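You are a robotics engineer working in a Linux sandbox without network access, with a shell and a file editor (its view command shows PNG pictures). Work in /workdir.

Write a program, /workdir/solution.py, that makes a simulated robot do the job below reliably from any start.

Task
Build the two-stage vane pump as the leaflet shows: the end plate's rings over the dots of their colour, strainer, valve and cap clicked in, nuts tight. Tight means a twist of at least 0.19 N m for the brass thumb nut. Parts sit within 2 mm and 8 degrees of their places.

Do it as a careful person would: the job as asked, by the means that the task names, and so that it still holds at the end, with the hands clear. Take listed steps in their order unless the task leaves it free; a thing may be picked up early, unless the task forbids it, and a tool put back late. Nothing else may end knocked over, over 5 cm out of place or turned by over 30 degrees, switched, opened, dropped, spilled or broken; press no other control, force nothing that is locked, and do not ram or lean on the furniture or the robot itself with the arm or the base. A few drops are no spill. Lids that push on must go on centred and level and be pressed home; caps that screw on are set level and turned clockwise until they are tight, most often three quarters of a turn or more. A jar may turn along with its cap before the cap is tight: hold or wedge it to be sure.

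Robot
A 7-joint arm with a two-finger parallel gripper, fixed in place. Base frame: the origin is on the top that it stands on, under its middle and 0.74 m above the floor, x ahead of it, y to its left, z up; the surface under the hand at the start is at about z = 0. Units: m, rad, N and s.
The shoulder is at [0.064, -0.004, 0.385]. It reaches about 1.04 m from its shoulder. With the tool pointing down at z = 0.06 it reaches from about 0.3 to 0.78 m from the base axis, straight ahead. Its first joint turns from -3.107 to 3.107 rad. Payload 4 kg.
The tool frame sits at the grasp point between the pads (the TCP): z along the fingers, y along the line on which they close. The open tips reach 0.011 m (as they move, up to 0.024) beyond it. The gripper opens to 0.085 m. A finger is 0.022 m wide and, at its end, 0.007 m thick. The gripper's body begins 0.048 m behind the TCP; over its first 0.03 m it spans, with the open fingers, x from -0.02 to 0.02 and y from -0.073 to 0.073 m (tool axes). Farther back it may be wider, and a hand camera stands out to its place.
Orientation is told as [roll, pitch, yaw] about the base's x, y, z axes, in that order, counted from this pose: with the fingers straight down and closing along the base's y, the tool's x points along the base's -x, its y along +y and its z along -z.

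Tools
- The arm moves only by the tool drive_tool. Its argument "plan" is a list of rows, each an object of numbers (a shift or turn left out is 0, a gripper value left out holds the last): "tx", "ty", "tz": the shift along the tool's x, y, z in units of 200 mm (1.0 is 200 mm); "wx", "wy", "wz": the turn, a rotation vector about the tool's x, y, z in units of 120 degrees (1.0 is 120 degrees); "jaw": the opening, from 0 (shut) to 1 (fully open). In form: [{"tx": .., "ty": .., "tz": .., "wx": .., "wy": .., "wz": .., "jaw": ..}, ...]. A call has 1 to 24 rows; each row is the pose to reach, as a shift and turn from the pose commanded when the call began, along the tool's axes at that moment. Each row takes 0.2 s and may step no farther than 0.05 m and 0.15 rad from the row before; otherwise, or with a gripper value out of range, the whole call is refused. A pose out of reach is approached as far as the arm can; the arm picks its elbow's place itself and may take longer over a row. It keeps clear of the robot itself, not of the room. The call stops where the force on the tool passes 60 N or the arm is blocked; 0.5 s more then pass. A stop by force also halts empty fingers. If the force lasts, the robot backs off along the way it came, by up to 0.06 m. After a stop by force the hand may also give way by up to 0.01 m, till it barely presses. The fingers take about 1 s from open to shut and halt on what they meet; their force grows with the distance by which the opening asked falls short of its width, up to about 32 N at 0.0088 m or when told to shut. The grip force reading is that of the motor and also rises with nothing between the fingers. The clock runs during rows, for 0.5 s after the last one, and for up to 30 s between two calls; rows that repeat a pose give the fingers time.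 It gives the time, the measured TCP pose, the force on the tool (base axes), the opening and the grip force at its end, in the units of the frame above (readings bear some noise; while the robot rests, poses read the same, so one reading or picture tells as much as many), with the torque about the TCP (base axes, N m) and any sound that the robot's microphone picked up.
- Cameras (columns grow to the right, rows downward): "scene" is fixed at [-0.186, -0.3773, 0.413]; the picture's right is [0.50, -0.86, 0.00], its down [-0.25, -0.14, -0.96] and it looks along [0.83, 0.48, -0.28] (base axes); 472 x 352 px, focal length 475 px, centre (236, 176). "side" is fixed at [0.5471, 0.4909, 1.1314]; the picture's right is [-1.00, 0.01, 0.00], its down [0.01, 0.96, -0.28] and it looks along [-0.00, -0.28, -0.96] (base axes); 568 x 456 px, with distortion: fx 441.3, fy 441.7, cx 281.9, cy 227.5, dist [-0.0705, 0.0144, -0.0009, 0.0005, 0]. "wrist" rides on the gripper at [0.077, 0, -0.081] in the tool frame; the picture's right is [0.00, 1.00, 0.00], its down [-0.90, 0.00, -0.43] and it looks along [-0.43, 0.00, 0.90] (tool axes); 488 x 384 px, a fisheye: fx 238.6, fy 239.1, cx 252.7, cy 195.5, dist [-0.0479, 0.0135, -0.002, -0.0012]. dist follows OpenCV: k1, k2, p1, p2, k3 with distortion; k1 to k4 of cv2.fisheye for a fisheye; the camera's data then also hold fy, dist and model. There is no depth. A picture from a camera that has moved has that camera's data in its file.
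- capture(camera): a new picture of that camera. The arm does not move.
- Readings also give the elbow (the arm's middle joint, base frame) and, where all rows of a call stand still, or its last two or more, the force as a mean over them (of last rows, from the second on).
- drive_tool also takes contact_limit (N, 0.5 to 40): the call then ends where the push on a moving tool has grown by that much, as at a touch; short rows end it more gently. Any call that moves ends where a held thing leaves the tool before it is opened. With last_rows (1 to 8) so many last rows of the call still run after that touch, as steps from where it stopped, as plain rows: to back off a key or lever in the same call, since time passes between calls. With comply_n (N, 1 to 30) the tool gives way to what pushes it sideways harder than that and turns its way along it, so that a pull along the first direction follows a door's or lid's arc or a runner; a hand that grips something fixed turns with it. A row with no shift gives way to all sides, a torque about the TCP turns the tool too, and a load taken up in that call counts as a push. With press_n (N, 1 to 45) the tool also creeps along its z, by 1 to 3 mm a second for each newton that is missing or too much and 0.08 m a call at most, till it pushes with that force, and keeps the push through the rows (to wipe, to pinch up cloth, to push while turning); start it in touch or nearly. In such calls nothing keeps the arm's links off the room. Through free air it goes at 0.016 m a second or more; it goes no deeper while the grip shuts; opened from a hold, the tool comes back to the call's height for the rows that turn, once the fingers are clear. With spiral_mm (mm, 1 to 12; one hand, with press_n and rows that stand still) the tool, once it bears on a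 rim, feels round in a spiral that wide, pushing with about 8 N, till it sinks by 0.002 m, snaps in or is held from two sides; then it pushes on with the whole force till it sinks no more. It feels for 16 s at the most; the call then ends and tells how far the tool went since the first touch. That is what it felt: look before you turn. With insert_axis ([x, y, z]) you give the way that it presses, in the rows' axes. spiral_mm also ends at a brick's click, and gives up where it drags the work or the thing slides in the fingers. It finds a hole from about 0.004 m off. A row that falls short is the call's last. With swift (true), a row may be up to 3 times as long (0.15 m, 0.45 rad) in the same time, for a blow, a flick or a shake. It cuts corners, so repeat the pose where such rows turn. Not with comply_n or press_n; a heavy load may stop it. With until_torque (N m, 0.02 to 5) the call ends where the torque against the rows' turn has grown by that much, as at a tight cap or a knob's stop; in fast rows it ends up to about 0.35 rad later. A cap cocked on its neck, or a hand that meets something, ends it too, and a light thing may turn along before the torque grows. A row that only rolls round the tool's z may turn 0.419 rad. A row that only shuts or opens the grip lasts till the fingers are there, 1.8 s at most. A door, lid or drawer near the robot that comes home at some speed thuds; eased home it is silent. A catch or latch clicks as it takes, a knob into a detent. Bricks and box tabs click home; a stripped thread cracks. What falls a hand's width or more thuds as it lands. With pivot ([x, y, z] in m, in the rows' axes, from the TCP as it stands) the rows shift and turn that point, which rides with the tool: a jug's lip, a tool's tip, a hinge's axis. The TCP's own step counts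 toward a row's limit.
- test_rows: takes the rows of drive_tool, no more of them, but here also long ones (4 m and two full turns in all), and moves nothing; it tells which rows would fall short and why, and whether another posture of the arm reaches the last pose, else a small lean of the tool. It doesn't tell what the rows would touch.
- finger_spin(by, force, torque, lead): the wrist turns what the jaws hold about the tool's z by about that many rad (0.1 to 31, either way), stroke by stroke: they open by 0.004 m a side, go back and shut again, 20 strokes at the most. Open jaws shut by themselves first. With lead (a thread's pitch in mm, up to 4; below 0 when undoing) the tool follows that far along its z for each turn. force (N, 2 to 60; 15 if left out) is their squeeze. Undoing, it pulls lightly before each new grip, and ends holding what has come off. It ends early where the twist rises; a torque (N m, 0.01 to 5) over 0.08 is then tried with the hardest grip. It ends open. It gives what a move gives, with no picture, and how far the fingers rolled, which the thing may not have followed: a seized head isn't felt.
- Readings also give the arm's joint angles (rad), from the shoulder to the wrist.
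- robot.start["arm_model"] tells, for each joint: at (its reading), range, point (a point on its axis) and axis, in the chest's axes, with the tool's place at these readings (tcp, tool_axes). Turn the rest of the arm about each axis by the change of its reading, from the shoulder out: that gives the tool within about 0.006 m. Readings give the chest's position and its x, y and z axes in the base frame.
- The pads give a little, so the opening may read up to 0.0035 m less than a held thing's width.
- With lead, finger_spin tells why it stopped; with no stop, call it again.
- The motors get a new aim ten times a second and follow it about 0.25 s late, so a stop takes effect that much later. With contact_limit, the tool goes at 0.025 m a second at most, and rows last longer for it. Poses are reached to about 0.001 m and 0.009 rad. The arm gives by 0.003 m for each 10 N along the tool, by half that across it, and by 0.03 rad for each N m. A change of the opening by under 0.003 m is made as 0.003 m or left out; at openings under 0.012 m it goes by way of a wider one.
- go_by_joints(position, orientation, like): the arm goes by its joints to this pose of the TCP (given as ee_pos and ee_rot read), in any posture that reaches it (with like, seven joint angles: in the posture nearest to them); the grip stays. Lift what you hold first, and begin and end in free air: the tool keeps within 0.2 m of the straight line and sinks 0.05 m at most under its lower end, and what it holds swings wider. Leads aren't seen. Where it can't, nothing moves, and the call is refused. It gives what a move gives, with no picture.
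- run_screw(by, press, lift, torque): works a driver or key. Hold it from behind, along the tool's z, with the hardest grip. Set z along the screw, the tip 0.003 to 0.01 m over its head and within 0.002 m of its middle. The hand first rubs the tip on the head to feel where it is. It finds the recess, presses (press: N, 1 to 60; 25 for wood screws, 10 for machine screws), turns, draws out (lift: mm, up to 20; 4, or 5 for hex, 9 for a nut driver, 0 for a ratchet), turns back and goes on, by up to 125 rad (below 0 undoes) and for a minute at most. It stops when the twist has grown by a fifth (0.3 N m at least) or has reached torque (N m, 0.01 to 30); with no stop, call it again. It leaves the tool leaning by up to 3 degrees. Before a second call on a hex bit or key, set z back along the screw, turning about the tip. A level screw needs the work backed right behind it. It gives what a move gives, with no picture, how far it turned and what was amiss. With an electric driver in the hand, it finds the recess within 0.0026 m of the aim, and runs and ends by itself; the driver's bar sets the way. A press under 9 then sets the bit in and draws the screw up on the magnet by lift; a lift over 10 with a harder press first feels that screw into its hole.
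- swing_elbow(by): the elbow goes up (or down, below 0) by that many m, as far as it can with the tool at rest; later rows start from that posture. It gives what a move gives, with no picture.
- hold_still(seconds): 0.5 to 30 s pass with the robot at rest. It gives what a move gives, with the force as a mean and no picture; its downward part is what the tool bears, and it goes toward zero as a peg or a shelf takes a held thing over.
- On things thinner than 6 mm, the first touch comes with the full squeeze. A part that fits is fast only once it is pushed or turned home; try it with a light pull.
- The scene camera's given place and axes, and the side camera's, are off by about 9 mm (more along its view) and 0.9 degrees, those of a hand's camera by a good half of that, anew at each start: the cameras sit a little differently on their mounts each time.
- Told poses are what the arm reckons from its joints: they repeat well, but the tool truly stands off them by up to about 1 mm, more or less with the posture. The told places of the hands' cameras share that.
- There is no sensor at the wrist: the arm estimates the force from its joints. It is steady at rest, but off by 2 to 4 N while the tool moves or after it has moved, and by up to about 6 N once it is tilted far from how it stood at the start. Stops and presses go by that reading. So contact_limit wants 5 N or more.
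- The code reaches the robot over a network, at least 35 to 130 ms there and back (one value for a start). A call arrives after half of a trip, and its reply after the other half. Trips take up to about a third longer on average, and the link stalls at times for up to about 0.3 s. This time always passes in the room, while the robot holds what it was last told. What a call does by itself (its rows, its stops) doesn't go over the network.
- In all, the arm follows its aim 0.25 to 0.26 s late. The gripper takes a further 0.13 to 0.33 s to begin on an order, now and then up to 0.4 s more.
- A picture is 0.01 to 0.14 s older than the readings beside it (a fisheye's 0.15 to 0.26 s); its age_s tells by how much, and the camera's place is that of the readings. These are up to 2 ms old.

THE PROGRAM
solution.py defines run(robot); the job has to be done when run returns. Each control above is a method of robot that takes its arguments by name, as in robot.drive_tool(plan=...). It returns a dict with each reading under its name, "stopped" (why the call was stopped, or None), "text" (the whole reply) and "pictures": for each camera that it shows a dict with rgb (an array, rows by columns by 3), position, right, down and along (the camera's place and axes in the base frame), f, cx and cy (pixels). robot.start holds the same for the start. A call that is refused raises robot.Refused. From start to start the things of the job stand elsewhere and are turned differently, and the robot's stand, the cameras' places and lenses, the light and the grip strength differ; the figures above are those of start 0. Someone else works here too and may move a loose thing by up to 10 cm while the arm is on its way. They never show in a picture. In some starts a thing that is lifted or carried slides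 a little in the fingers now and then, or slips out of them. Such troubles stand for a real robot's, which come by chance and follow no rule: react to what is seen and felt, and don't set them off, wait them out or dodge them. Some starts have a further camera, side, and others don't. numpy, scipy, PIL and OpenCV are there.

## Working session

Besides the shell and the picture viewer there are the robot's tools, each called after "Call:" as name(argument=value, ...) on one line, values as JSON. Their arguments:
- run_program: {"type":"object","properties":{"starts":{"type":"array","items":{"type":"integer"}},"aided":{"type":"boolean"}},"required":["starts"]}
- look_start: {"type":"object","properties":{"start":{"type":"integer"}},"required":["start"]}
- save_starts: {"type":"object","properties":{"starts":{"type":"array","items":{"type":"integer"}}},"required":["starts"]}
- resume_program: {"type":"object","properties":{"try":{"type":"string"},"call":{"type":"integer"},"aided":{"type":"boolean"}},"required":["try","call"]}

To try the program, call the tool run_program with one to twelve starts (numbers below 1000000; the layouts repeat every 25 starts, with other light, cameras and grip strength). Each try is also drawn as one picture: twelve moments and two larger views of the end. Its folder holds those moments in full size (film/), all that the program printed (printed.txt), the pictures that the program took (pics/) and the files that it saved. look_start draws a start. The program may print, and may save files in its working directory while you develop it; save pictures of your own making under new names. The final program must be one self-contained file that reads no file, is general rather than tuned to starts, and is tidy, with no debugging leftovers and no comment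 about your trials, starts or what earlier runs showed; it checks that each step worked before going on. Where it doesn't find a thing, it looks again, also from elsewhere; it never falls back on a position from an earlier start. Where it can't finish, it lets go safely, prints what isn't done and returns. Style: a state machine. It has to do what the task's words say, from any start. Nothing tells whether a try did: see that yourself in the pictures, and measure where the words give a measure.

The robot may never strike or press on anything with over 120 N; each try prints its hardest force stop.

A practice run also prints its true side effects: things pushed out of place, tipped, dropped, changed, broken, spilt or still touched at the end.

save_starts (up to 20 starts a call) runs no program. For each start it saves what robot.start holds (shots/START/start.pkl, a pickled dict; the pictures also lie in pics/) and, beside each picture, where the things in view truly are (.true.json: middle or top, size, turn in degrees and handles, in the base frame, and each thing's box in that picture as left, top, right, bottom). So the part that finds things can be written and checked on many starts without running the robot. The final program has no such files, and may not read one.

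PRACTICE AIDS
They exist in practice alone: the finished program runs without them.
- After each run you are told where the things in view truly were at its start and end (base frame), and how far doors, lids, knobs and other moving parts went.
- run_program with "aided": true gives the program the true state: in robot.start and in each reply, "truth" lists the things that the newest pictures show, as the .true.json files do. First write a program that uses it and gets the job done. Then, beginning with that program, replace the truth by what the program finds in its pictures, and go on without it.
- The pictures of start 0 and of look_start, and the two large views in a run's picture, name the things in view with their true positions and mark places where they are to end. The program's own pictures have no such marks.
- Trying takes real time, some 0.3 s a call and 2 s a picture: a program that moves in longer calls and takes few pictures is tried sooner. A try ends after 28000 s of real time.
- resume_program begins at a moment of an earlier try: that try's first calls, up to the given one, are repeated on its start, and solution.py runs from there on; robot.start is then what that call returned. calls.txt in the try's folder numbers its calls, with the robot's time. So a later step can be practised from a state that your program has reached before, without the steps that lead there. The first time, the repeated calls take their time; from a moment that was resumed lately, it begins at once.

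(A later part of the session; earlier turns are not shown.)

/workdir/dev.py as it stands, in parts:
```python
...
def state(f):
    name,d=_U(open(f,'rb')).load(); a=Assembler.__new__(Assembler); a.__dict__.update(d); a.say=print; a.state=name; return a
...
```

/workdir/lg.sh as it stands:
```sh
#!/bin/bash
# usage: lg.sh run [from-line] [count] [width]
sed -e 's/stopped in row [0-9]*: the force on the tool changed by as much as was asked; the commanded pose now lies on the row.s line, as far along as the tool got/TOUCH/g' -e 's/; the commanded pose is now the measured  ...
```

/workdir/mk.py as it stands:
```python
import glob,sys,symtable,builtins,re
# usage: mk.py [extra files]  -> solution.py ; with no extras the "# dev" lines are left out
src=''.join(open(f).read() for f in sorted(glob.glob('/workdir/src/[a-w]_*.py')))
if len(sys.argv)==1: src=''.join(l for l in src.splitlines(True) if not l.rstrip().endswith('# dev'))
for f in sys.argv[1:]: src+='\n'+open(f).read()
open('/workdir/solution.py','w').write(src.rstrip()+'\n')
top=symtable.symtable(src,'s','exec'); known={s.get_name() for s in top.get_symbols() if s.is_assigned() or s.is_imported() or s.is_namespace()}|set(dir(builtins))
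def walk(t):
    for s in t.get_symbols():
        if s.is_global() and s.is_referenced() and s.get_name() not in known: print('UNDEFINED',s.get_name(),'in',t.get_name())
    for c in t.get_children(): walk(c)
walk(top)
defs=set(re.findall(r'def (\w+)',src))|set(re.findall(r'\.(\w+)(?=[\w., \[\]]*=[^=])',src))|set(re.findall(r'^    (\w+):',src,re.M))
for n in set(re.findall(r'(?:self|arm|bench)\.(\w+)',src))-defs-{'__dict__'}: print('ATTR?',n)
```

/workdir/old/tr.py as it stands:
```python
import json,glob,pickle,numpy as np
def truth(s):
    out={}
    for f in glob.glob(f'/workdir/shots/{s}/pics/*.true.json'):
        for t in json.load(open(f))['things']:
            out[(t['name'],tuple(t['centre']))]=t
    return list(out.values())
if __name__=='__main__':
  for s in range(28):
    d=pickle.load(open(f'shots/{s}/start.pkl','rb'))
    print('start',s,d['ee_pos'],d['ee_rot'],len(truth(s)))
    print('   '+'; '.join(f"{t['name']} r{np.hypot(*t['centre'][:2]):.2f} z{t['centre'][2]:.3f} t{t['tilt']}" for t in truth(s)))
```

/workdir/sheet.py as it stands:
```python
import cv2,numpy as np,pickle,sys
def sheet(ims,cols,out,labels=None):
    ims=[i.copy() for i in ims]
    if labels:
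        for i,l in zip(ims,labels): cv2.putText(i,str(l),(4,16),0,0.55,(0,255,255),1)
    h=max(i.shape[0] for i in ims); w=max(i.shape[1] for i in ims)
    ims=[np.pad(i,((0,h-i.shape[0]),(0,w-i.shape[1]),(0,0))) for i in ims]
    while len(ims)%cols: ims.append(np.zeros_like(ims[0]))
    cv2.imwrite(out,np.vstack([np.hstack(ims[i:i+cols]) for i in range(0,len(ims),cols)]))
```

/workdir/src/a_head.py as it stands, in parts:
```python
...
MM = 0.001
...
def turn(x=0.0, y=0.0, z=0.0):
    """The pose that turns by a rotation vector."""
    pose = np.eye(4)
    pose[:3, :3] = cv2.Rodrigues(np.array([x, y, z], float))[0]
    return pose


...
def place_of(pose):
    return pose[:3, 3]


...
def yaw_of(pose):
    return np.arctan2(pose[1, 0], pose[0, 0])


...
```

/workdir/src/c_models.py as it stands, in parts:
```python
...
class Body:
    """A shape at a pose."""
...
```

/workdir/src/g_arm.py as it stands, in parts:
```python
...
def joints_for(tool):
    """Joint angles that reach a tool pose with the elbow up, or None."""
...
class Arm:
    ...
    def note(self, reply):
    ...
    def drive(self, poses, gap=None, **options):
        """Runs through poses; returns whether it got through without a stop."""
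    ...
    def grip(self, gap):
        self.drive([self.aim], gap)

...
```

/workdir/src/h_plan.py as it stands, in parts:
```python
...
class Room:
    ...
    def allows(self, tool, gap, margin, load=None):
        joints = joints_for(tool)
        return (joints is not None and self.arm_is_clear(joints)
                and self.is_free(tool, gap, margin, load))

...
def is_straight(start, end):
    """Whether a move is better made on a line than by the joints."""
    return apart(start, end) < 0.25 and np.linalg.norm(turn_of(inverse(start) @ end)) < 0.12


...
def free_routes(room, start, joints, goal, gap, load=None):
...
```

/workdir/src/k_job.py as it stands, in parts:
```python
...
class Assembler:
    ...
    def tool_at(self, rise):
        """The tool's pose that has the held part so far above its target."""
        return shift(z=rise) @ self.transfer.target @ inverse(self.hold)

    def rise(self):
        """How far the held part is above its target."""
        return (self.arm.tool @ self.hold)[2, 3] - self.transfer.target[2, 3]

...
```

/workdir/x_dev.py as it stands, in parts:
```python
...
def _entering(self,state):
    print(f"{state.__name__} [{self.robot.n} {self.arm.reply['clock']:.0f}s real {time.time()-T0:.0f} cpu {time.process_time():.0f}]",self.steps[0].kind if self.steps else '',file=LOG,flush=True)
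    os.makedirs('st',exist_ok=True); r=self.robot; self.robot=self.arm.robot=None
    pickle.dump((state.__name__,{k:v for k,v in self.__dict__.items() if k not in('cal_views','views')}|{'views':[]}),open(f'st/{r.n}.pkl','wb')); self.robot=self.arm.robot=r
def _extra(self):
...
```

```bash
cd /workdir && mv old/tr.py . ; ./lg.sh 020_start19 1 150 200
```

```text
find_base [0 0s real 0 cpu 0] tall rotor
 [2 1s] base 0.7534644890151663
overlook [2 1s real 6 cpu 4] tall rotor
 [11 31s] overlook 0.7040948549636744 0.846005276521965 0.883675074088003
read_dots [11 31s real 24 cpu 9] tall rotor
 [26 62s] dots 1 0.7854252992959545 8
survey [26 62s real 36 cpu 10] tall rotor
 [57 101s] calibrated [-3.85 3.4 -7.82 -0.14 0.14 0.41 -0.02 0.03 -0.79 -0.08 -0.04 -0.05] 0.7556938086190995
 [57 101s] surveyed 15 missing [] []
choose [57 101s real 210 cpu 88] tall rotor
 [57 101s] plan tall rotor hold [ 0.01 -0.02 28.91] up [-0. 0. -1.] True 0.054
 [62 141s] hover tall rotor sup 0.07 n 242 merit 0.00 [-0.5 -1.4 -0. ] [ 0. -0. 8.5] true[-14.4 -86.1 1.1] tilt 0
 [62 141s] TROUBLE the tall rotor isn't where it was 
recover [62 141s real 221 cpu 89] tall rotor
survey [65 146s real 223 cpu 89] tall rotor
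 [96 183s] surveyed 10 missing [] ['tall vane 0.39 standing', 'tall vane 0.39 standing']
choose [96 183s real 359 cpu 162] tall rotor
 [96 183s] plan tall rotor hold [ 0.01 -0.02 28.91] up [-0. 0. -1.] True 0.054
 [100 220s] hover tall rotor sup 0.63 n 249 merit 0.47 [0.3 0.2 0. ] [-0. 0. -1.3] true[0.5 0.3 1.2] tilt 0
 [104 225s] gripped 36.1/35.6 28.5 [ 0.43 -0.02 29.35] [-0.6 -1.5 0.3]
 [111 233s] hand tall rotor sup 0.69 n 218 [-0. 0.2 0.6] [-0. 1.1 -0.3] true[1.5 0.9 2.2] tilt 0
 [116 238s] settled [ 0.4 -0. 64.5] [-1. -0.1 -2.7]
 [117 241s] down [ 0. 0.6 -0.4] [-1.1 0.1 0. ] TOUCH
 [122 247s] seat tall rotor sup 0.65 n 178 [0.2 0.4 0.8] [ 0. -0. 0.9] true[-0.1 -0.2 0.3] tilt 0
choose [122 247s real 381 cpu 163] tall stator
 [122 247s] plan tall stator hold [ 0. -0.02 25.45] up [-0. 0. -1.] True 0.072
 [127 253s] hover tall stator sup 0.85 n 279 merit 0.71 [0.1 0.3 0. ] [-0. 0. -0.1] true[0.1 0.4 1. ] tilt 0
 [130 258s] gripped 54.0/53.8 28.7 [-0.28 -0.02 25.3 ] [0.7 0. 0.4]
 [136 265s] hand tall stator sup 0.67 n 214 [ 1. 0.1 -1.2] [0. 0.1 0. ] true[0.2 0.4 0. ] tilt 0
 [141 269s] settled [ 0.4 -0.3 99.2] [-0.8 -1.5 -3.7]
 [142 274s] down [-0.6 0.6 0.7] [ 0. -1.1 -1.4] TOUCH
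 [147 280s] seat tall stator sup 0.83 n 244 [ 0.4 -0.4 0.4] [ 0. -0. 0.1] true[ 0.8 -0.7 0.4] tilt 0
choose [147 280s real 399 cpu 164] tall vane
 [147 280s] plan tall vane hold [-4.01 -0.02 40.91] up [ 0. 0. -1.] True 0.023
 [152 287s] hover tall vane sup 0.68 n 73 merit 0.47 [ 0.4 -0.4 -0. ] [ 0. -0. 3.4] true[ 0.6 -0.6 0.7] tilt 0
 [155 291s] gripped 4.9/4.9 26.2 [-3.9 -0.02 40.75] [-1.6 -1.1 -1.3]
 [161 298s] hand tall vane sup 0.73 n 10 [ 0.4 -0. 0.7] [ 0. -0.3 -0. ] true[2. 0.8 1.8] tilt 0
 [166 302s] settled [ 0.2 0.7 18.6] [-2.4 -0.6 -0.8]
 [167 304s] down [-0.8 0.3 -1.1] [-2.3 -0.7 -0.2] 
 [172 309s] seat tall vane sup 0.75 n 22 [ 0.2 -0.3 1.8] [-0. 0. -0.3] true[ 0.1 -0. -0.5] tilt 0
choose [172 309s real 414 cpu 165] tall vane
 [172 309s] plan tall vane hold [ 3.99 -0.02 40.91] up [ 0. 0. -1.] True 0.023
 [176 315s] hover tall vane sup 0.66 n 85 merit 0.47 [-0.2 -0. 0. ] [ 0. -0. 1.2] true[ 1. -0.5 0.8] tilt 0
 [179 319s] gripped 5.3/4.9 26.7 [ 4.17 -0.02 41.07] [-1.1 -1.6 -0.9]
 [186 328s] hand tall vane sup 0.83 n 39 [0.3 0.2 0.7] [-0. 0.7 -0. ] true[1.7 0.6 1.8] tilt 1
 [187 328s] settled [-0.1 0.2 18.8] [-1.2 -1.4 0. ]
 [188 330s] down [ 0.4 0.1 -1.3] [-1. -1.1 -0.1] 
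 [193 335s] seat tall vane sup 0.37 n 17 [ 0. -0.2 -0.1] [-0. 0. -0.2] true[-0.4 -1.3 1.3] tilt 0
choose [193 335s real 428 cpu 166] middle plate
 [193 335s] plan middle plate hold [-4.69 0.01 22.89] up [ 0.17 -0. -0.98] True 0.072
 [199 350s] hover middle plate sup 0.74 n 228 merit 0.65 [ 0.4 -0.2 -0. ] [-0. 0. -0.2] true[ 1. -0.1 0.5] tilt 0
 [202 354s] gripped 54.0/53.8 28.6 [-4.9 0.01 22.97] [-1. 0.2 -0.6]
 [208 370s] hand middle plate sup 0.76 n 186 [ 0.2 0.1 -0.6] [ 0. -0.4 -0.1] true[ 0. -0.3 0.4] tilt 0
 [212 373s] settled [ 0.1 -0.1 69. ] [ 0.3 -0.8 -1.3]
 [213 377s] down [-0.5 0.3 0.8] [2. 0.3 4. ] 
 [218 383s] seat middle plate sup 0.62 n 167 [ 0.9 -0.3 -0.3] [-0. 0. -0.1] true[ 1.1 -0.3 1.1] tilt 0
choose [218 383s real 453 cpu 167] short rotor
 [218 383s] plan short rotor hold [ 0.01 -0.01 24.91] up [-0. 0. -1.] True 0.054
 [223 390s] hover short rotor sup 0.78 n 240 merit 0.63 [0.3 0.7 0. ] [-0. 0. -0.3] true[ 0.8 -0.1 1. ] tilt 0
 [229 397s] gripped 36.1/35.6 28.7 [-0.22 -0.01 25.4 ] [-1.2 -0.3 0.2]
 [235 406s] hand short rotor sup 0.71 n 200 [-0.4 0.3 0.5] [0. 1.5 0.2] true[0.8 0.4 2.1] tilt 0
 [238 409s] settled [ 0.2 -0.1 25.9] [-1.5 -0.6 -1.1]
 [239 410s] down [ 0.2 0.6 -0.3] [-0.8 -1.8 2. ] 
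 [244 416s] seat short rotor sup 0.65 n 160 [ 0.3 -0.6 -0.3] [-0. 0. -0.7] true[ 0.6 -0.7 1.4] tilt 0
choose [244 416s real 471 cpu 168] short stator
 [244 416s] plan short stator hold [-0.01 0.01 21.95] up [ 0. -0. -1.] True 0.072
 [249 425s] hover short stator sup 0.78 n 273 merit 0.71 [ 0.3 -0.7 -0. ] [ 0. -0. 0.2] true[ 0.9 -0. 1.1] tilt 0
 [252 430s] gripped 54.0/53.8 28.6 [-0.28 0.01 22.04] [-1. -1.4 0.2]
 [259 441s] hand short stator sup 0.68 n 233 [ 1.3 0.3 -0.8] [ 0. -0.2 0.1] true[1.1 0.2 0.4] tilt 0
 [261 443s] settled [-0.4 -0.1 60.7] [ 0.4 0.5 -2. ]
 [262 446s] down [-0.6 0.3 0.4] [-0.5 -0.5 2.2] 
 [267 452s] seat short stator sup 0.82 n 240 [-0.1 -0.5 0.1] [ 0. -0. 0.1] true[ 0.5 -0.2 0.7] tilt 0
choose [267 452s real 492 cpu 170] short vane
 [267 452s] plan short vane hold [-2.01 0.01 33.91] up [ 0. -0. -1.] True 0.023
 [272 461s] hover short vane sup 0.93 n 79 merit 0.74 [-0.2 -0.6 -0. ] [ 0. -0. 4.8] true[1.2 0. 1.4] tilt 0
 [275 465s] gripped 5.3/4.9 25.3 [-1.79 0.01 34.14] [-1.7 1.1 -0.2]
 [281 474s] hand short vane sup 0.71 n 7 [0.1 0. 0.1] [ 0. 0.3 -0. ] true[2. 0.9 1.9] tilt 0
 [283 476s] settled [ 0.1 0.2 12.2] [-1. -1.1 0. ]
 [284 477s] down [-0. 0.2 -1.3] [-1.7 -1.1 1.7] 
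 [289 482s] seat short vane sup 0.59 n 31 [0.2 0. 1.8] [ 0. -0. 0.1] true[ 0.7 0.2 -0.5] tilt 0
choose [289 482s real 515 cpu 170] short vane
 [289 482s] plan short vane hold [ 1.99 -0.01 33.91] up [ 0. 0. -1.] True 0.023
 [294 490s] hover short vane sup 0.89 n 79 merit 0.71 [0.4 0.9 0. ] [-0. 0. -0.] true[ 0.9 -0.2 1.2] tilt 0
 [297 494s] gripped 5.3/4.9 26.5 [ 2.12 -0.01 33.76] [-1.9 -0.3 -0.1]
 [303 501s] hand short vane sup 0.59 n 15 [0.6 0.2 0.8] [-0. 0.3 0. ] true[1.4 0.9 2.7] tilt 1
 [304 502s] settled [ 0.1 -0.2 11.8] [-2.2 -0.6 -0.4]
 [305 503s] down [-0.4 0.1 -1.6] [-1.5 -0.6 -0.2] 
 [310 509s] seat short vane sup 0.77 n 24 [-0.1 -0.6 -0.7] [-0. 0. -0.2] true[ 0.8 -0.6 2. ] tilt 0
choose [310 509s real 530 cpu 171] end plate
 [310 509s] plan end plate hold [-0. -0.01 21.95] up [ 0. 0. -1.] True 0.072
 [314 513s] hover end plate sup 0.76 n 318 merit 0.62 [0.1 0.1 0. ] [ 0. -0. 0.3] true[ 0.9 -0.4 0.3] tilt 0
 [317 518s] gripped 54.0/53.8 29.3 [-0.02 -0.01 22.11] [-1.1 -0.9 0.4]
 [323 524s] hand end plate sup 0.76 n 291 [ 1.2 0.1 -0.4] [-0. 0.2 0. ] true[ 1. -0.2 0.6] tilt 0
 [325 526s] settled [ 0. 0.2 42.8] [-0.6 -0.2 -1.5]
 [326 528s] down [-0.6 0.5 0.6] [0.2 1.8 4.6] 
 [331 534s] seat end plate sup 0.73 n 303 [0.1 0. 1. ] [-0. 0. -0.1] true[ 0.2 -0.6 -0.2] tilt 0
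choose [331 534s real 546 cpu 172] cap
 [331 534s] plan cap hold [-0.02 -0. 30.48] up [ 0. 0. -1.] True 0.045
 [336 540s] hover cap sup 0.68 n 189 merit 0.65 [ 0.4 -0.5 -0. ] [-0. 0. -0.] true[1. 0.1 1. ] tilt 0
 [339 545s] gripped 27.0/26.8 28.6 [ 0.11 -0. 30.38] [-0.7 -0.9 0.6]
 [345 552s] hand cap sup 0.63 n 162 [0.4 0.3 1. ] [ 0. -0.2 0. ] true[1.6 1.7 2.7] tilt 1
 [346 553s] settled [-0.1 0.1 8.9] [-0.5 -1.3 1. ]
 [347 555s] down [0.1 0.4 0.2] [-0.5 -0.7 1.6] TOUCH
click [347 555s real 560 cpu 173] cap
 [348 556s] press [-0.1 0.6 -1.7] [-6.6 -1.9 29.2] heard: snap
 [354 562s] seat cap sup 0.71 n 189 [ 0. -0.2 0.2] [ 0. -0. 0.] true[0.3 0.2 0.6] tilt 0
choose [354 562s real 580 cpu 173] valve
 [354 562s] plan valve hold [15. 0. 23.93] up [-1. -0. 0.] False 0.035
 [359 578s] hover valve sup 0.76 n 135 merit 0.66 [ 0.2 -0.3 -0. ] [ 0. -0. 0.4] true[ 0.8 -0.6 1.5] tilt 90
 [362 582s] gripped 16.0/16.8 29.1 [15.02 0. 23.4 ] [0. 0.4 0.9]
 [367 594s] hand valve sup 0.61 n 89 [-0.1 0.1 0.2] [ 0. -0.5 -0. ] true[0.7 0.8 1.9] tilt 90
 [369 597s] set down -0.3595479531009029 [-0.8 -0.9 1.1]
choose [371 599s real 599 cpu 177] valve
 [371 599s] plan valve hold [-7.82 0. 30.67] up [ 0.79 -0. -0.62] False 0.035
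 [376 610s] hover valve sup 0.81 n 119 merit 0.70 [ 0.5 -0.6 -0. ] [ 0. -0. 0.4] true[ 0.9 -0.1 0.4] tilt 90
 [379 614s] gripped 16.0/16.8 28.6 [-7.42 0. 30.71] [-0.1 -1.4 -0.3]
 [385 632s] hand valve sup 0.91 n 70 [-0.5 0.1 0.2] [-0. 0.3 -0. ] true[ 0.5 -0.5 1. ] tilt 0
 [387 635s] set down 1.1648693342311809 [ 1.2 -1.4 -0.3]
choose [389 637s real 620 cpu 181] valve
 [389 637s] plan valve hold [ 0. 0. 33.94] up [-0. 0. -1.] True 0.035
 [394 649s] hover valve sup 0.82 n 111 merit 0.67 [ 0.8 -1.2 -0. ] [-0. 0. -0.] true[0.5 0.6 0.8] tilt 0
 [397 654s] gripped 16.0/16.8 29.1 [ 0.43 0. 34.19] [-1.4 0.2 0.2]
 [403 661s] hand valve sup 0.62 n 77 [0.6 0.3 0.3] [ 0. 0.8 -0. ] true[1.3 0.7 1.3] tilt 0
 [405 663s] settled [ 0.3 -0.2 12.4] [-0.9 -0.8 0.1]
 [406 664s] down [-0.4 0.6 6.3] [-1. -0.7 2.5] TOUCH
click [406 664s real 641 cpu 182] valve
 [407 666s] press [-0.3 0.4 -1.4] [-6.6 -1.8 27.6] heard: snap
 [413 672s] seat valve sup 0.65 n 105 [ 0.1 -0.3 0.9] [-0. 0. -0.] true[ 0.9 -0.4 -0.1] tilt 0
choose [413 672s real 662 cpu 182] strainer
 [413 672s] plan strainer hold [-6.62 0. 32.03] up [ 0.71 -0. -0.71] False 0.035
 [418 682s] hover strainer sup 0.69 n 138 merit 0.45 [ 0.6 -0.4 -0. ] [ 0. -0. 0.5] true[ 1.3 -0.3 1.5] tilt 90
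 [421 686s] gripped 16.7/16.8 28.7 [-6.85 0. 31.98] [-1. 1.7 1.7]
 [427 700s] hand strainer sup 0.56 n 86 [ 0.2 -0. 0. ] [-0. -1.9 -0. ] true[-0.1 -0.2 1.6] tilt 0
 [429 703s] set down 0.1309778890212093 [0.4 0.1 3.2]
choose [431 706s real 677 cpu 184] strainer
 [431 706s] plan strainer hold [ 0. 0. 33.94] up [-0. 0. -1.] True 0.035
 [436 717s] hover strainer sup 0.76 n 135 merit 0.50 [ 1.5 -1.5 -0. ] [-0. 0. -0.] true[0.9 0.5 0.8] tilt 0
 [443 725s] gripped 16.7/16.8 29.1 [-0.32 0. 34.09] [-2.4 -0.2 1.6]
 [449 732s] hand strainer sup 0.64 n 98 [0.4 0. 1. ] [-0. -0.3 -0. ] true[2.1 1.1 2.3] tilt 0
 [453 735s] settled [-0.3 0.2 11.7] [-1.5 -0.8 0.7]
 [454 736s] down [-0.1 0. 0.1] [-1.3 -1.1 2.9] 
click [454 736s real 693 cpu 185] strainer
 [455 738s] press [-0.2 0. -2. ] [-6.9 -2.9 29. ] heard: snap
 [461 744s] seat strainer sup 0.67 n 121 [ 0.1 -0.2 0.7] [-0. 0. -0.] true[-0. -0.2 0.1] tilt 0
choose [461 744s real 711 cpu 185] spacer
 [461 744s] plan spacer hold [-0.01 0.01 25.99] up [ 0. -0. -1.] True 0.032
 [466 752s] hover spacer sup 0.69 n 100 merit 0.48 [ 0.1 -0.7 -0. ] [-0. 0. -0.] true[ 1.3 -1. 0.9] tilt 0
 [469 757s] gripped 14.1/14.0 29.1 [ 0.08 0.01 26.21] [-1.7 -0.8 0.5]
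 [474 764s] hand spacer sup 0.68 n 60 [0.4 0.4 0.8] [ 0. 1.3 -0. ] true[1.8 1.1 2.1] tilt 0
 [479 768s] settled [ 0.4 -0.3 32.7] [-1.2 -0.6 0.8]
```

View /workdir/runs/020_start19/film.png

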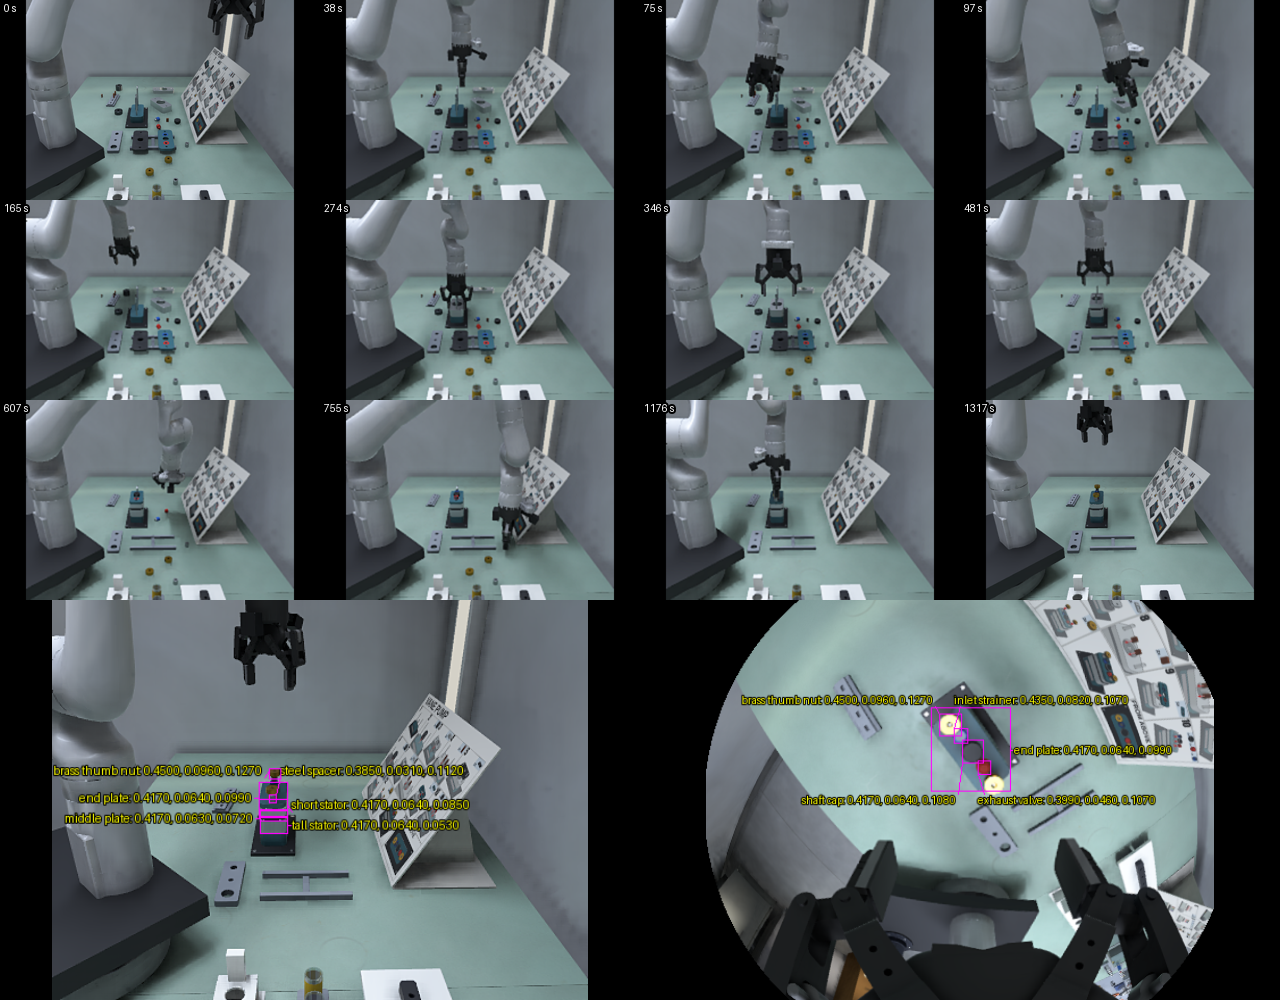

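```bash
cd /workdir && ./lg.sh 020_start19 151 60 260 | grep -v -e plan -e hover -e gripped; echo; ./lg.sh 020_start6 1 400 220 | grep -B7 -A14 -m2 TROUBLE
```

```text
 [480 770s] down [ 0.3 0.6 -0.8] [-1.2 -1.2 -0.8] 
 [485 776s] seat spacer sup 0.67 n 86 [ 0.1 -0.3 0.1] [-0. 0. -0.] true[0.9 0.7 0.7] tilt 0
choose [485 776s real 732 cpu 186] spacer
 [497 794s] hand spacer sup 0.72 n 57 [0. 0.1 0.6] [-0. -0.1 -0. ] true[1.5 0.5 1.1] tilt 1
 [499 796s] settled [-0. -0. 33.] [-1.8 -0.9 0.9]
 [500 798s] down [-0.3 0.1 -0.5] [-2. -1.5 4.2] 
 [505 803s] seat spacer sup 0.70 n 68 [ 0. -0.3 -0.6] [ 0. -0. 0.] true[ 0.9 -0.4 1.3] tilt 0
choose [505 803s real 753 cpu 187] nut
 [518 820s] hand nut sup 0.81 n 71 [-0.1 0.3 1.5] [ 0. 0.4 -0. ] true[1.5 2. 2.6] tilt 1
 [519 822s] settled [ 0. -0.3 16.8] [-1. -0.9 -0.2]
 [520 823s] down [0.5 1. 4.6] [-1.1 -0.8 0.2] TOUCH
screw [520 823s real 764 cpu 188] nut
 [521 888s] spin 3.621272562273181 0.0376 fingers rolled: 16.93 | strokes: 6
 [522 961s] spin 1.2170686492205955 0.0376 fingers rolled: 15.708 | strokes: 6
 [523 1011s] spin 0.8141143894568187 0.0376 fingers rolled: 5.149 | strokes: 5 | stopped: the twist at the wrist rose to the torque asked for
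 [524 1024s] spin 0.7145120947944367 0.0369 fingers rolled: 0.035 | strokes: 2 | stopped: the twist at the wrist rose to the torque asked for
 [529 1028s] seat nut sup 0.68 n 103 [ 0.2 -0.2 -0.9] [-0. 0. -0.] true[ 0.9 -0.2 1.7] tilt 0
choose [529 1028s real 885 cpu 188] nut
 [541 1047s] hand nut sup 0.75 n 74 [-0.6 0.3 1.4] [ 0. 1.3 -0. ] true[ 67.5 66.1 -30.4] tilt 0
 [542 1048s] settled [-0.1 -0. 16.9] [-2.6 -1. -0.1]
 [543 1049s] down [0.4 0.9 4.6] [-2.6 -1.4 1.7] TOUCH
screw [543 1049s real 894 cpu 188] nut
 [544 1116s] spin 2.7238580201081883 0.038 fingers rolled: 17.104 | strokes: 6
 [545 1176s] spin 0.5266281591462113 0.0376 fingers rolled: 12.566 | strokes: 5
 [546 1231s] spin -0.8689156516519109 0.0376 fingers rolled: 8.186 | strokes: 5 | stopped: the twist at the wrist rose to the torque asked for
 [547 1303s] spin 2.8263722963885463 0.0376 fingers rolled: 9.966 | strokes: 7 | stopped: the twist at the wrist rose to the torque asked for
 [552 1308s] seat nut sup 0.61 n 102 [-0.2 -0.2 -0.5] [ 0. -0. 0.] true[65.6 64.6 1.3] tilt 0
choose [552 1308s real 1065 cpu 188] 
retreat [552 1308s real 1065 cpu 188] 

 [75 166s] spiral [1.8 1.5 0.1] [-0.2 0.6 1.7] the tool went since the first touch: [-0.0004, -0.003, -0.0589] | stopped in row 5: it sank and bears again, or is held from two sides
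 [76 167s] down [1.8 1.5 0.1] [-0.8 0.4 4. ] 
 [81 173s] seat tall rotor sup 0.72 n 210 [0.2 0.6 0.6] [-0. -0. 0.6] true[-0.6 -0.7 0.6] tilt 0
choose [81 173s real 230 cpu 87] tall stator
 [81 173s] plan tall stator hold [-0.03 -0.03 25.45] up [ 0. 0. -1.] True 0.072
 [86 182s] hover tall stator sup 0.73 n 276 merit 0.60 [-0.2 -0.2 -0. ] [-0. -0. 0.1] true[-0.5 -1.2 0.9] tilt 0
 [89 187s] gripped 54.1/53.8 33.8 [-0.34 -0.03 25.45] [0.3 0.3 1. ]
 [92 192s] TROUBLE the arm was stopped on its way heard: thud | stopped in row 4: the held thing left the tool
recover [92 192s real 238 cpu 89] tall stator
survey [96 197s real 240 cpu 89] tall stator
 [126 233s] surveyed 10 missing [] ['cap 0.38 standing']
choose [126 233s real 375 cpu 156] tall stator
 [126 233s] plan tall stator hold [-0.03 -0.03 25.45] up [ 0. 0. -1.] True 0.072
 [132 273s] hover tall stator sup 0.70 n 276 merit 0.58 [-0.2 -0.3 -0. ] [-0. -0. 0.1] true[ 0. -1.7 0.9] tilt 0
 [135 278s] gripped 54.1/53.8 33.8 [ 0.01 -0.03 25.55] [0.3 0.9 1. ]
 [142 291s] hand tall stator sup 0.70 n 259 [-0. 0.7 -0.5] [ 0. 0.1 -0.3] true[-0.5 -1.1 1. ] tilt 0
 [147 296s] settled [-1.2 -0.6 99.1] [-0.5 -0.2 -4.5]
 [148 297s] down [ 0.5 0.6 81.8] [-0.5 -2.5 -4.5] TOUCH
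 [149 310s] spiral [1.1 0.9 2.4] [-1.1 -3.8 -2.7] 
 [150 311s] down [1. 1. 0.8] [ 0.2 -3.2 -3.3] TOUCH
 [155 317s] seat tall stator sup 0.91 n 221 [-0.1 -0.4 -0.7] [ 0. 0. -0.1] true[ 0.1 -0.7 1.6] tilt 0
choose [155 317s real 410 cpu 157] tall vane
--
 [220 412s] spiral [1.1 0.8 0.2] [ 1.1 -0.4 5.3] the tool went since the first touch: [-0.0003, -0.0005, -0.0514] | stopped in row 5: it sank and bears again, or is held from two sides
 [221 412s] down [1. 1. 0.2] [ 1.4 -0.5 3.1] 
 [226 418s] seat middle plate sup 0.64 n 171 [-0.1 0.5 -0.8] [ 0. 0. -0.5] true[-0.5 -0.1 1.8] tilt 0
choose [226 418s real 472 cpu 160] short rotor
 [226 418s] plan short rotor hold [-0.01 -0.02 24.91] up [ 0. 0. -1.] True 0.054
 [230 426s] hover short rotor sup 0.75 n 249 merit 0.64 [-0.4 -0.3 -0. ] [-0. -0. 1.4] true[-0.3 -1.5 0.8] tilt 0
 [233 430s] gripped 35.8/35.6 33.8 [-0.21 -0.02 25.03] [0.5 0.4 0.6]
 [235 433s] TROUBLE the short rotor didn't come up stopped in row 3: the held thing left the tool
recover [235 433s real 478 cpu 161] short rotor
survey [239 439s real 480 cpu 161] short rotor
 [271 475s] surveyed 10 missing [] ['spacer 0.34 standing']
choose [271 475s real 551 cpu 211] short rotor
 [271 475s] plan short rotor hold [-0. -0.03 24.91] up [ 0. 0. -1.] True 0.054
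 [275 512s] hover short rotor sup 0.80 n 248 merit 0.64 [-0.1 -0.1 -0. ] [-0. -0. 0.3] true[ 0.2 -1.4 0.7] tilt 0
 [280 518s] gripped 35.8/35.6 33.9 [-0.55 -0.03 24.94] [-0.2 0.7 0.3]
 [287 528s] hand short rotor sup 0.68 n 212 [-0.9 0.6 0.5] [0. 2.2 0.8] true[ 0.3 -0.6 0.7] tilt 0
 [292 533s] settled [ 0. -0.1 25.9] [ 0. 0.1 -1.5]
 [293 535s] down [1.3 0.9 0.8] [ 0.6 -2.5 0.8] TOUCH
 [298 541s] seat short rotor sup 0.69 n 156 [ 0.2 -0.1 -0.6] [ 0. 0. -1.5] true[-0.1 -1. 1.8] tilt 0
choose [298 541s real 576 cpu 212] short stator
 [298 541s] plan short stator hold [-5.09 -0.02 23.9 ] up [ 0.34 0. -0.94] True 0.072
 [302 550s] hover short stator sup 0.80 n 252 merit 0.76 [0.3 0. 0. ] [ 0. 0. -0.1] true[-0.2 -0.9 0.4] tilt 0
```

```bash
cd /workdir && ./lg.sh 020_start6 1 400 240 | grep -A26 'plan end plate' | head -40; echo; ./lg.sh 020_start2 1 400 220 | grep -A16 'plan cap' | head -24; echo;  ./lg.sh 020_start24 1 400 220 | grep -A38 'plan tall vane' | head -42
```

```text
 [370 650s] plan end plate hold [ 0.01 -0.01 21.95] up [-0. 0. -1.] True 0.072
 [375 658s] hover end plate sup 0.72 n 319 merit 0.59 [ 0.1 -0.4 -0. ] [ 0. 0. -0.] true[-0.6 -1. 0.2] tilt 0
 [378 663s] gripped 54.1/53.8 33.3 [-0.26 -0.01 21.97] [-0.8 0.5 -0.1]
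 [384 672s] hand end plate sup 0.78 n 289 [-1.4 0.5 0.5] [-0. -0.3 -0. ] true[-0.2 -1. 0.7] tilt 0
 [386 674s] settled [-0.4 -0. 42.8] [ 0.1 0.7 -1. ]
 [387 676s] down [0.9 0.6 0.3] [-0.1 -1.7 3.2] 
 [392 681s] seat end plate sup 0.73 n 268 [ 0.1 -0.4 -0.6] [ 0. 0. -0.3] true[ 0.2 -0.4 1.6] tilt 0
choose [392 681s real 662 cpu 217] cap
 [392 681s] plan cap hold [-5.98 -0.03 30.48] up [-0. 0. -1.] True 0.045
 [397 687s] hover cap sup 0.55 n 190 merit 0.28 [-0.1 -0.2 -0. ] [-0. -0. 0.] true[-0.1 -0.8 0.3] tilt 0
 [403 694s] gripped 26.2/26.8 33.8 [-5.74 -0.03 30.4 ] [-0.5 -1. -1.3]
 [409 700s] hand cap sup 0.65 n 157 [-1.9 0.8 0.6] [ 0. 0.7 -0. ] true[ 0.2 -0.2 1.9] tilt 1
 [411 702s] settled [0.2 0.1 9.1] [-0.8 0.7 -0.5]
 [412 704s] down [1.7 0.6 3.4] [-0.8 -2.2 -2.8] heard: snap | TOUCH
click [412 704s real 673 cpu 218] cap
 [413 705s] press [1.5 0.8 0.2] [-10.5 -5.2 30.9] 
 [415 714s] press [ 2.4 0.9 -0.2] [-0.5 1.2 0.4] the tool went since the first touch: [-0.0012, -0.0013, 0.0002] | stopped in row 5: it sank and bears again, or is held from two sides
 [416 715s] TROUBLE the cap doesn't click in 
recover [416 715s real 709 cpu 218] cap
put_away [417 716s real 709 cpu 218] cap
 [422 722s] hand cap sup 0.64 n 156 [-0.1 0. -0.7] [-0. 0.2 0. ] true[ 0.6 -0.4 0.8] tilt 7
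 [425 725s] set down 5.3437189015819415 [-0.7 0.6 1.2]
choose [427 728s real 717 cpu 218] cap
 [427 728s] plan cap hold [ 0.01 -0.03 30.48] up [-0. 0. -1.] True 0.045
 [431 732s] hover cap sup 0.52 n 189 merit 0.23 [ 1. -1.4 -0. ] [-0. -0. 1.1] true[1.8 0.6 5.9] tilt 0
 [434 736s] gripped 26.9/26.8 34.5 [-1.77 -0.03 34.13] [-0.7 -0.1 5.8]
 [441 744s] hand cap sup 0.61 n 172 [-0.4 0.4 -3.1] [ 0. -1.8 0. ] true[1.4 0.6 2.8] tilt 0

 [330 526s] plan cap hold [ 7.5 -0. 23.48] up [-1. 0. 0.] False 0.045
 [334 532s] hover cap sup 0.77 n 116 merit 0.51 [ 0.3 0.1 -0. ] [-0. 0. 0.6] true[-1. 0.3 0.6] tilt 90
 [337 537s] gripped 26.5/26.8 38.5 [ 6.76 -0. 23.51] [ 0.2 -0.8 2.1]
 [344 545s] hand cap sup 0.48 n 171 [-1.3 -0.3 -0.1] [ 0. -3.4 -0. ] true[-0.7 0.8 -0.2] tilt 90
 [346 549s] set down 0.25880450802379973 [-0.3 -0.1 2.5]
choose [348 551s real 604 cpu 174] cap
 [348 551s] plan cap hold [15.06 0. 29.06] up [-0.79 0. -0.62] False 0.045
 [354 562s] hover cap sup 0.65 n 198 merit 0.61 [-3.3 2.8 -0. ] [-0. 0. 0.2] true[-0.1 0.2 -0.4] tilt 90
 [357 567s] gripped 26.5/26.8 38.5 [15.03 0. 28.83] [ 0.3 -1.5 2.8]
 [360 572s] refused
 [361 573s] refused
 [362 574s] refused
 [363 576s] refused
 [364 577s] refused
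 [365 578s] refused
 [365 578s] TROUBLE there is no free way 
recover [365 578s real 618 cpu 176] cap
put_away [366 580s real 619 cpu 176] cap
 [366 580s] TROUBLE there is no free way 
recover [366 580s real 619 cpu 177] cap
put_away [367 581s real 620 cpu 177] cap
 [367 581s] TROUBLE there is no free way 
recover [367 581s real 620 cpu 177] cap

 [102 182s] plan tall vane hold [-3.98 0.01 40.91] up [-0. -0. -1.] True 0.023
 [107 191s] hover tall vane sup 0.86 n 96 merit 0.60 [-0. -0.1 0. ] [ 0. -0. -0.7] true[ 0.3 -0.1 0.9] tilt 0
 [110 195s] gripped 5.2/4.9 35.5 [-4.19 0.01 40.63] [0.2 0.1 1.2]
 [116 202s] hand tall vane sup 0.44 n 7 [-0.3 -0. -0.4] [ 0. -0.2 -0. ] true[0.8 0.5 1.2] tilt 0
 [119 205s] settled [-0.3 0.1 19.2] [-1.7 0.7 -0.6]
 [120 206s] down [ 0. 0.4 -0.4] [-1. 1. 3.6] 
 [125 212s] seat tall vane sup 0.67 n 7 [-0.1 0.1 -1. ] [ 0. -0. -0.1] true[0.4 0.5 2.3] tilt 0
choose [125 212s real 252 cpu 90] tall vane
 [125 212s] plan tall vane hold [ 4.02 0.01 40.91] up [-0. -0. -1.] True 0.023
 [129 218s] hover tall vane sup 0.68 n 72 merit 0.46 [ 0.3 -0.5 0. ] [-0. 0. 0.8] true[ 0.2 -0.5 1.1] tilt 0
 [132 223s] gripped 4.8/4.9 35.1 [ 3.98 0.01 41.36] [0.2 0.7 0.6]
 [134 225s] TROUBLE the tall vane didn't come up stopped in row 3: the held thing left the tool
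recover [134 225s real 258 cpu 91] tall vane
survey [138 232s real 260 cpu 91] tall vane
 [169 269s] surveyed 10 missing [] ['spacer 0.36 standing']
choose [169 269s real 380 cpu 151] tall vane
 [169 269s] plan tall vane hold [ 3.99 0.01 43.91] up [ 0. -0. -1.] True 0.023
 [174 309s] hover tall vane sup 0.63 n 84 merit 0.09 [-0.2 -0.2 -0. ] [ 0. -0. -1.2] true[ 52.9 -78.7 39.3] tilt 0
 [174 309s] TROUBLE the tall vane isn't where it was 
recover [174 309s real 390 cpu 152] tall vane
survey [177 314s real 392 cpu 152] tall vane
 [207 349s] surveyed 10 missing [] ['tall vane 0.40 standing']
choose [207 349s real 469 cpu 214] tall vane
 [207 349s] plan tall vane hold [ 3.99 0.01 43.91] up [ 0. -0. -1.] True 0.023
 [212 389s] hover tall vane sup 0.54 n 46 merit 0.04 [-0.1 2.5 -0. ] [-0. 0. 2.2] true[ 51.4 -77.4 39.3] tilt 0
 [212 389s] TROUBLE the tall vane isn't where it was 
recover [212 389s real 482 cpu 215] tall vane
survey [215 394s real 483 cpu 215] tall vane
 [246 432s] surveyed 10 missing [] ['spacer 0.39 standing', 'tall vane 0.35 standing']
choose [246 432s real 569 cpu 279] tall vane
 [246 432s] plan tall vane hold [ 3.99 0.02 43.91] up [ 0. -0. -1.] True 0.023
 [251 472s] hover tall vane sup 0.43 n 73 merit 0.01 [ 0.2 4.1 -0. ] [ 0. -0. -0.2] true[ 49.9 -75.4 39.3] tilt 0
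 [251 472s] TROUBLE the tall vane isn't where it was 
recover [251 472s real 580 cpu 280] tall vane
survey [254 477s real 581 cpu 280] tall vane
 [284 515s] surveyed 10 missing [] ['tall vane 0.54 lying', 'spacer 0.33 standing']
choose [284 515s real 654 cpu 336] tall vane
 [284 515s] TROUBLE the tall vane can't be grasped 
recover [284 515s real 680 cpu 363] tall vane
survey [287 548s real 687 cpu 363] tall vane
 [317 580s] surveyed 10 missing [] ['tall vane 0.60 lying', 'spacer 0.37 standing']
choose [317 580s real 763 cpu 423] tall vane
```

```bash
cd /workdir && sed -n 355,372p runs/020_start2/calls.txt | cut -c1-330; cat dev.py | sed -n 1,107p | grep -n -A12 'def state'; ls runs/020_start2/st | sort -n | tail -30 | tr '\n' ' '
```

```text
355 564.0 s drive_tool
356 565.5 s drive_tool
357 567.3 s drive_tool
358 568.5 s drive_tool
359 569.7 s drive_tool
360 571.7 s drive_tool
361 573.0 s drive_tool
362 574.3 s drive_tool
363 575.7 s drive_tool
364 577.0 s drive_tool
365 578.4 s drive_tool
366 579.9 s drive_tool
367 581.4 s drive_tool
368 582.8 s drive_tool
369 584.3 s drive_tool
370 585.8 s drive_tool
371 587.2 s drive_tool
372 588.7 s drive_tool
74:def state(f):
75-    name,d=_U(open(f,'rb')).load(); a=Assembler.__new__(Assembler); a.__dict__.update(d); a.say=print; a.state=name; return a
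76-np.set_printoptions(precision=2,suppress=True,linewidth=200)
77-exec(open('/workdir/x_aid.py').read().split('def _find_base')[0])
78-def data(s):
79-    """calibrated camera, views, base, leaflet, truth bodies from the newest collecting run of a start"""
80-    f=sorted(glob.glob(f'/workdir/runs/0[1-9][0-9]_start{s}/data.pkl'))[-1]; d=pickle.load(open(f,'rb'))
81-    cam=Camera.__new__(Camera); cam.__dict__.update(d['cam'])
82-    def mk(w):
83-        T=w['tool']@cam.told_mount; v=View(cam,dict(rgb=w['image'],position=T[:3,3],right=T[:3,0],down=T[:3,1],along=T[:3,2]),w['gap']); return v
84-    if not d.get('recal'):
85-        B=Body('base',d['base']); calibrate(B,[mk(w) for w in d['cal']+d['sur']]); d['base']=B.pose; d['cam']=cam.__dict__; d['recal']=True
86-        L=Body('leaflet',d['leaflet']); refine(L,[mk(w) for w in d['sur']],[B],doubt=(5,5,0,0,0,2)); d['leaflet']=L.pose; pickle.dump(d,open(f,'wb'))
266.pkl 270.pkl 277.pkl 280.pkl 284.pkl 289.pkl 294.pkl 304.pkl 307.pkl 312.pkl 317.pkl 321.pkl 327.pkl 330.pkl 334.pkl 339.pkl 344.pkl 348.pkl 354.pkl 359.pkl 365.pkl 366.pkl 367.pkl 368.pkl 369.pkl 370.pkl 371.pkl 372.pkl 376.pkl 379.pkl 
```

```bash
cd /workdir && cat > t1.py <<'E'
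from dev import *
for n in (359,365):
    a=state(f'runs/020_start2/st/{n}.pkl'); arm=a.arm
    print(a.state,'joints',arm.joints,'ik',joints_for(arm.aim),'aim',place_of(arm.aim),'z',arm.aim[:3,2])
    goal=a.tool_at(a.transfer.goal.stroke+20*MM); print('goal',place_of(goal),goal[:3,2],joints_for(goal))
    room=a.room(a.part); load=Body(a.part.kind,a.hold)
    rs=list(itertools.islice(free_routes(room,arm.aim,arm.joints,goal,arm.gap,load),8))
    for r in rs: print([(place_of(p).round(2).tolist(),is_straight(q,p)) for p,q in zip(r,[arm.aim]+r)])
    print('free here',room.allows(arm.aim,arm.gap,1*MM,load))
E
python3 t1.py; tail -5 runs/020_start2/legs.txt
```

```text
bring joints [ 0.15  0.92  0.04  2.31  1.22 -0.72  0.12] ik [ 0.13  0.92  0.    2.31  1.2  -0.69  0.14] aim [0.39 0.23 0.08] z [ 0.08  0.61 -0.79]
goal [0.4  0.26 0.05] [-0.63 -0.47 -0.62] [ 0.64  1.47  0.    0.75  0.    1.83 -0.  ]
[([0.39, 0.23, 0.28], np.True_), ([0.4, 0.26, 0.05], np.False_)]
[([0.39, 0.23, 0.2], np.True_), ([0.31, 0.17, 0.3], np.False_), ([0.4, 0.26, 0.05], np.False_)]
[([0.39, 0.23, 0.2], np.True_), ([0.3, 0.18, 0.3], np.False_), ([0.4, 0.26, 0.05], np.False_)]
[([0.39, 0.23, 0.2], np.True_), ([0.31, 0.17, 0.3], np.False_), ([0.4, 0.26, 0.14], np.True_), ([0.4, 0.26, 0.14], np.False_), ([0.4, 0.26, 0.05], np.True_)]
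[([0.39, 0.23, 0.2], np.True_), ([0.3, 0.18, 0.3], np.False_), ([0.4, 0.26, 0.14], np.True_), ([0.4, 0.26, 0.14], np.False_), ([0.4, 0.26, 0.05], np.True_)]
free here True
recover joints [ 0.1   0.    0.63  1.41  2.48 -1.93 -1.36] ik [-0.51  0.02  0.    1.39 -0.66  1.93  1.77] aim [0.36 0.03 0.61] z [ 0.08  0.61 -0.79]
goal [0.4  0.26 0.05] [-0.63 -0.47 -0.62] [ 0.64  1.47  0.    0.75  0.    1.83 -0.  ]
free here True
   route-leg 3.1s [-0.07 -0.43  0.03  0.91 -0.03 -0.49 -0.45] miss 0.01
   route-leg 2.4s [-0.54 -0.19  0.    0.17 -0.01  0.03  0.38] miss 0.01
   route-leg 2.2s [ 0.57  0.18  0.02 -0.26 -0.02  0.07 -0.36] miss 0.01
   route-leg 2.1s [ 0.52  0.07  0.02 -0.15 -0.03  0.08  0.18] miss 0.03
   route-leg 5.7s [-0.42  0.03  0.1   0.37  1.63 -1.26 -1.22] miss 0.02
```

```bash
cd /workdir && cat > /tmp/exp.py <<'E'
def rep(tag):
    arm=a.arm; a.say(tag,'rise %.1f'%(a.rise()/MM),'off',a.offset(),'yaw %.3f'%yaw_of(arm.tool),'gap %.1f'%(arm.gap/MM),arm.force,np.array(arm.reply['ft_torque']).round(3).tolist(),a.extra(),[(t['centre'],t['yaw']) for t in (arm.reply.get('truth') or []) if 'nut' in t['name']])
def exp():
    arm=a.arm; arm.note(robot.start); arm.aim=arm.tool; rep('start')
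    arm.drive([arm.aim]*3); rep('rest')
    for k in range(3):
        arm.grip(0.0); rep('grip')
        arm.drive([arm.aim@turn(z=0.03*(i+1)) for i in range(20)],until_torque=0.3); rep('rolled')
        arm.drive([arm.aim]*3); rep('rest')
        arm.grip(0.036); rep('open')
    for k in range(2):
        arm.note(a.robot.finger_spin(by=31,force=15,torque=0.3,lead=1.0)); arm.aim=arm.tool; rep('spin')
    arm.grip(0.0); rep('grip')
    for i in range(8):
        arm.drive([arm.aim@turn(z=-0.01)]*3); rep('undo')
    arm.grip(0.036)
a.exp=exp
E
python3 - <<'E'
import json
json.dump(["020_start19",543,"exec(open('/tmp/exp.py').read(),globals()|locals())","exp"],open('/workdir/resume.json','w'))
E
cp /tmp/exp.py exp.py; sed -i 's#/tmp/exp.py#/workdir/exp.py#' resume.json; sed -n 540,548p runs/020_start19/calls.txt
```

```text
540 1046.9 s drive_tool
541 1046.9 s capture
542 1047.9 s drive_tool
543 1049.4 s drive_tool
544 1115.6 s finger_spin
545 1175.8 s finger_spin
546 1231.1 s finger_spin
547 1303.4 s finger_spin
548 1304.5 s drive_tool
```

Call:
resume_program(try="020_start19", call=546, aided=true)

```text
start 19: the program ran to its end; ended at 1231 s after 0 calls; force stops 0; side effects: none; picture: runs/021_start19/film.png
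truly, at the start (base frame, m): tall stator middle [0.56, 0.058, 0.015], turned 77.0 degrees; tall rotor middle [0.559, 0.372, 0.015], turned 84.0 degrees; tall vane middle [0.482, 0.303, 0.023], turned -141.0 degrees; tall vane middle [0.458, 0.284, 0.023], turned -141.0 degrees; middle plate middle [0.297, -0.085, 0.016], turned -135.0 degrees; short stator middle [0.715, 0.18, 0.009], turned 136.0 degrees; short rotor middle [0.385, 0.153, 0.009], turned -49.0 degrees; short vane middle [0.483, -0.052, 0.009], turned -51.0 degrees; short vane middle [0.435, 0.356, 0.009], turned -140.0 degrees; end plate middle [0.361, -0.149, 0.017], turned -135.0 degrees; steel spacer middle [0.4, -0.215, 0.008], turned -180.0 degrees; steel spacer middle [0.237, -0.295, 0.008], turned 17.0 degrees; inlet strainer middle [0.456, -0.017, 0.009], turned 174.0 degrees; exhaust valve middle [0.417, -0.063, 0.009], turned -121.0 degrees; shaft cap middle [0.502, -0.09, 0.009], turned 2.0 degrees; brass thumb nut middle [0.293, -0.22, 0.007], turned 144.0 degrees
truly, at the end (base frame, m): tall stator middle [0.417, 0.064, 0.053], turned 45.0 degrees; tall rotor middle [0.415, 0.066, 0.053], turned 45.0 degrees; tall vane middle [0.404, 0.054, 0.053], turned -136.0 degrees; tall vane middle [0.425, 0.076, 0.053], turned -134.0 degrees; middle plate middle [0.417, 0.063, 0.072], turned 45.0 degrees; short stator middle [0.417, 0.064, 0.085], turned -135.0 degrees; short rotor middle [0.415, 0.065, 0.085], turned -135.0 degrees; short vane middle [0.426, 0.076, 0.085], turned 45.0 degrees; short vane middle [0.405, 0.055, 0.085], turned -139.0 degrees; end plate middle [0.417, 0.064, 0.099], turned -135.0 degrees; steel spacer middle [0.45, 0.097, 0.112], turned -75.0 degrees;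 steel spacer middle [0.385, 0.031, 0.112], turned 123.0 degrees; inlet strainer middle [0.435, 0.082, 0.107], turned -105.0 degrees; exhaust valve middle [0.399, 0.046, 0.107], turned -97.0 degrees; shaft cap middle [0.417, 0.064, 0.108], turned 61.0 degrees; brass thumb nut middle [0.45, 0.096, 0.127], turned -160.0 degrees
EXC _pickle.PicklingError: Can't pickle <function exp at 0x7f6b65adfba0>: attribute lookup exp on <run_path> failed
```

```bash
cd /workdir && sed -i "s/if k not in('cal_views','views')}/if k not in('cal_views','views','exp')}/" x_dev.py && python3 mk.py x_tab.py x_dev.py
```

```text
ATTR? astype
```

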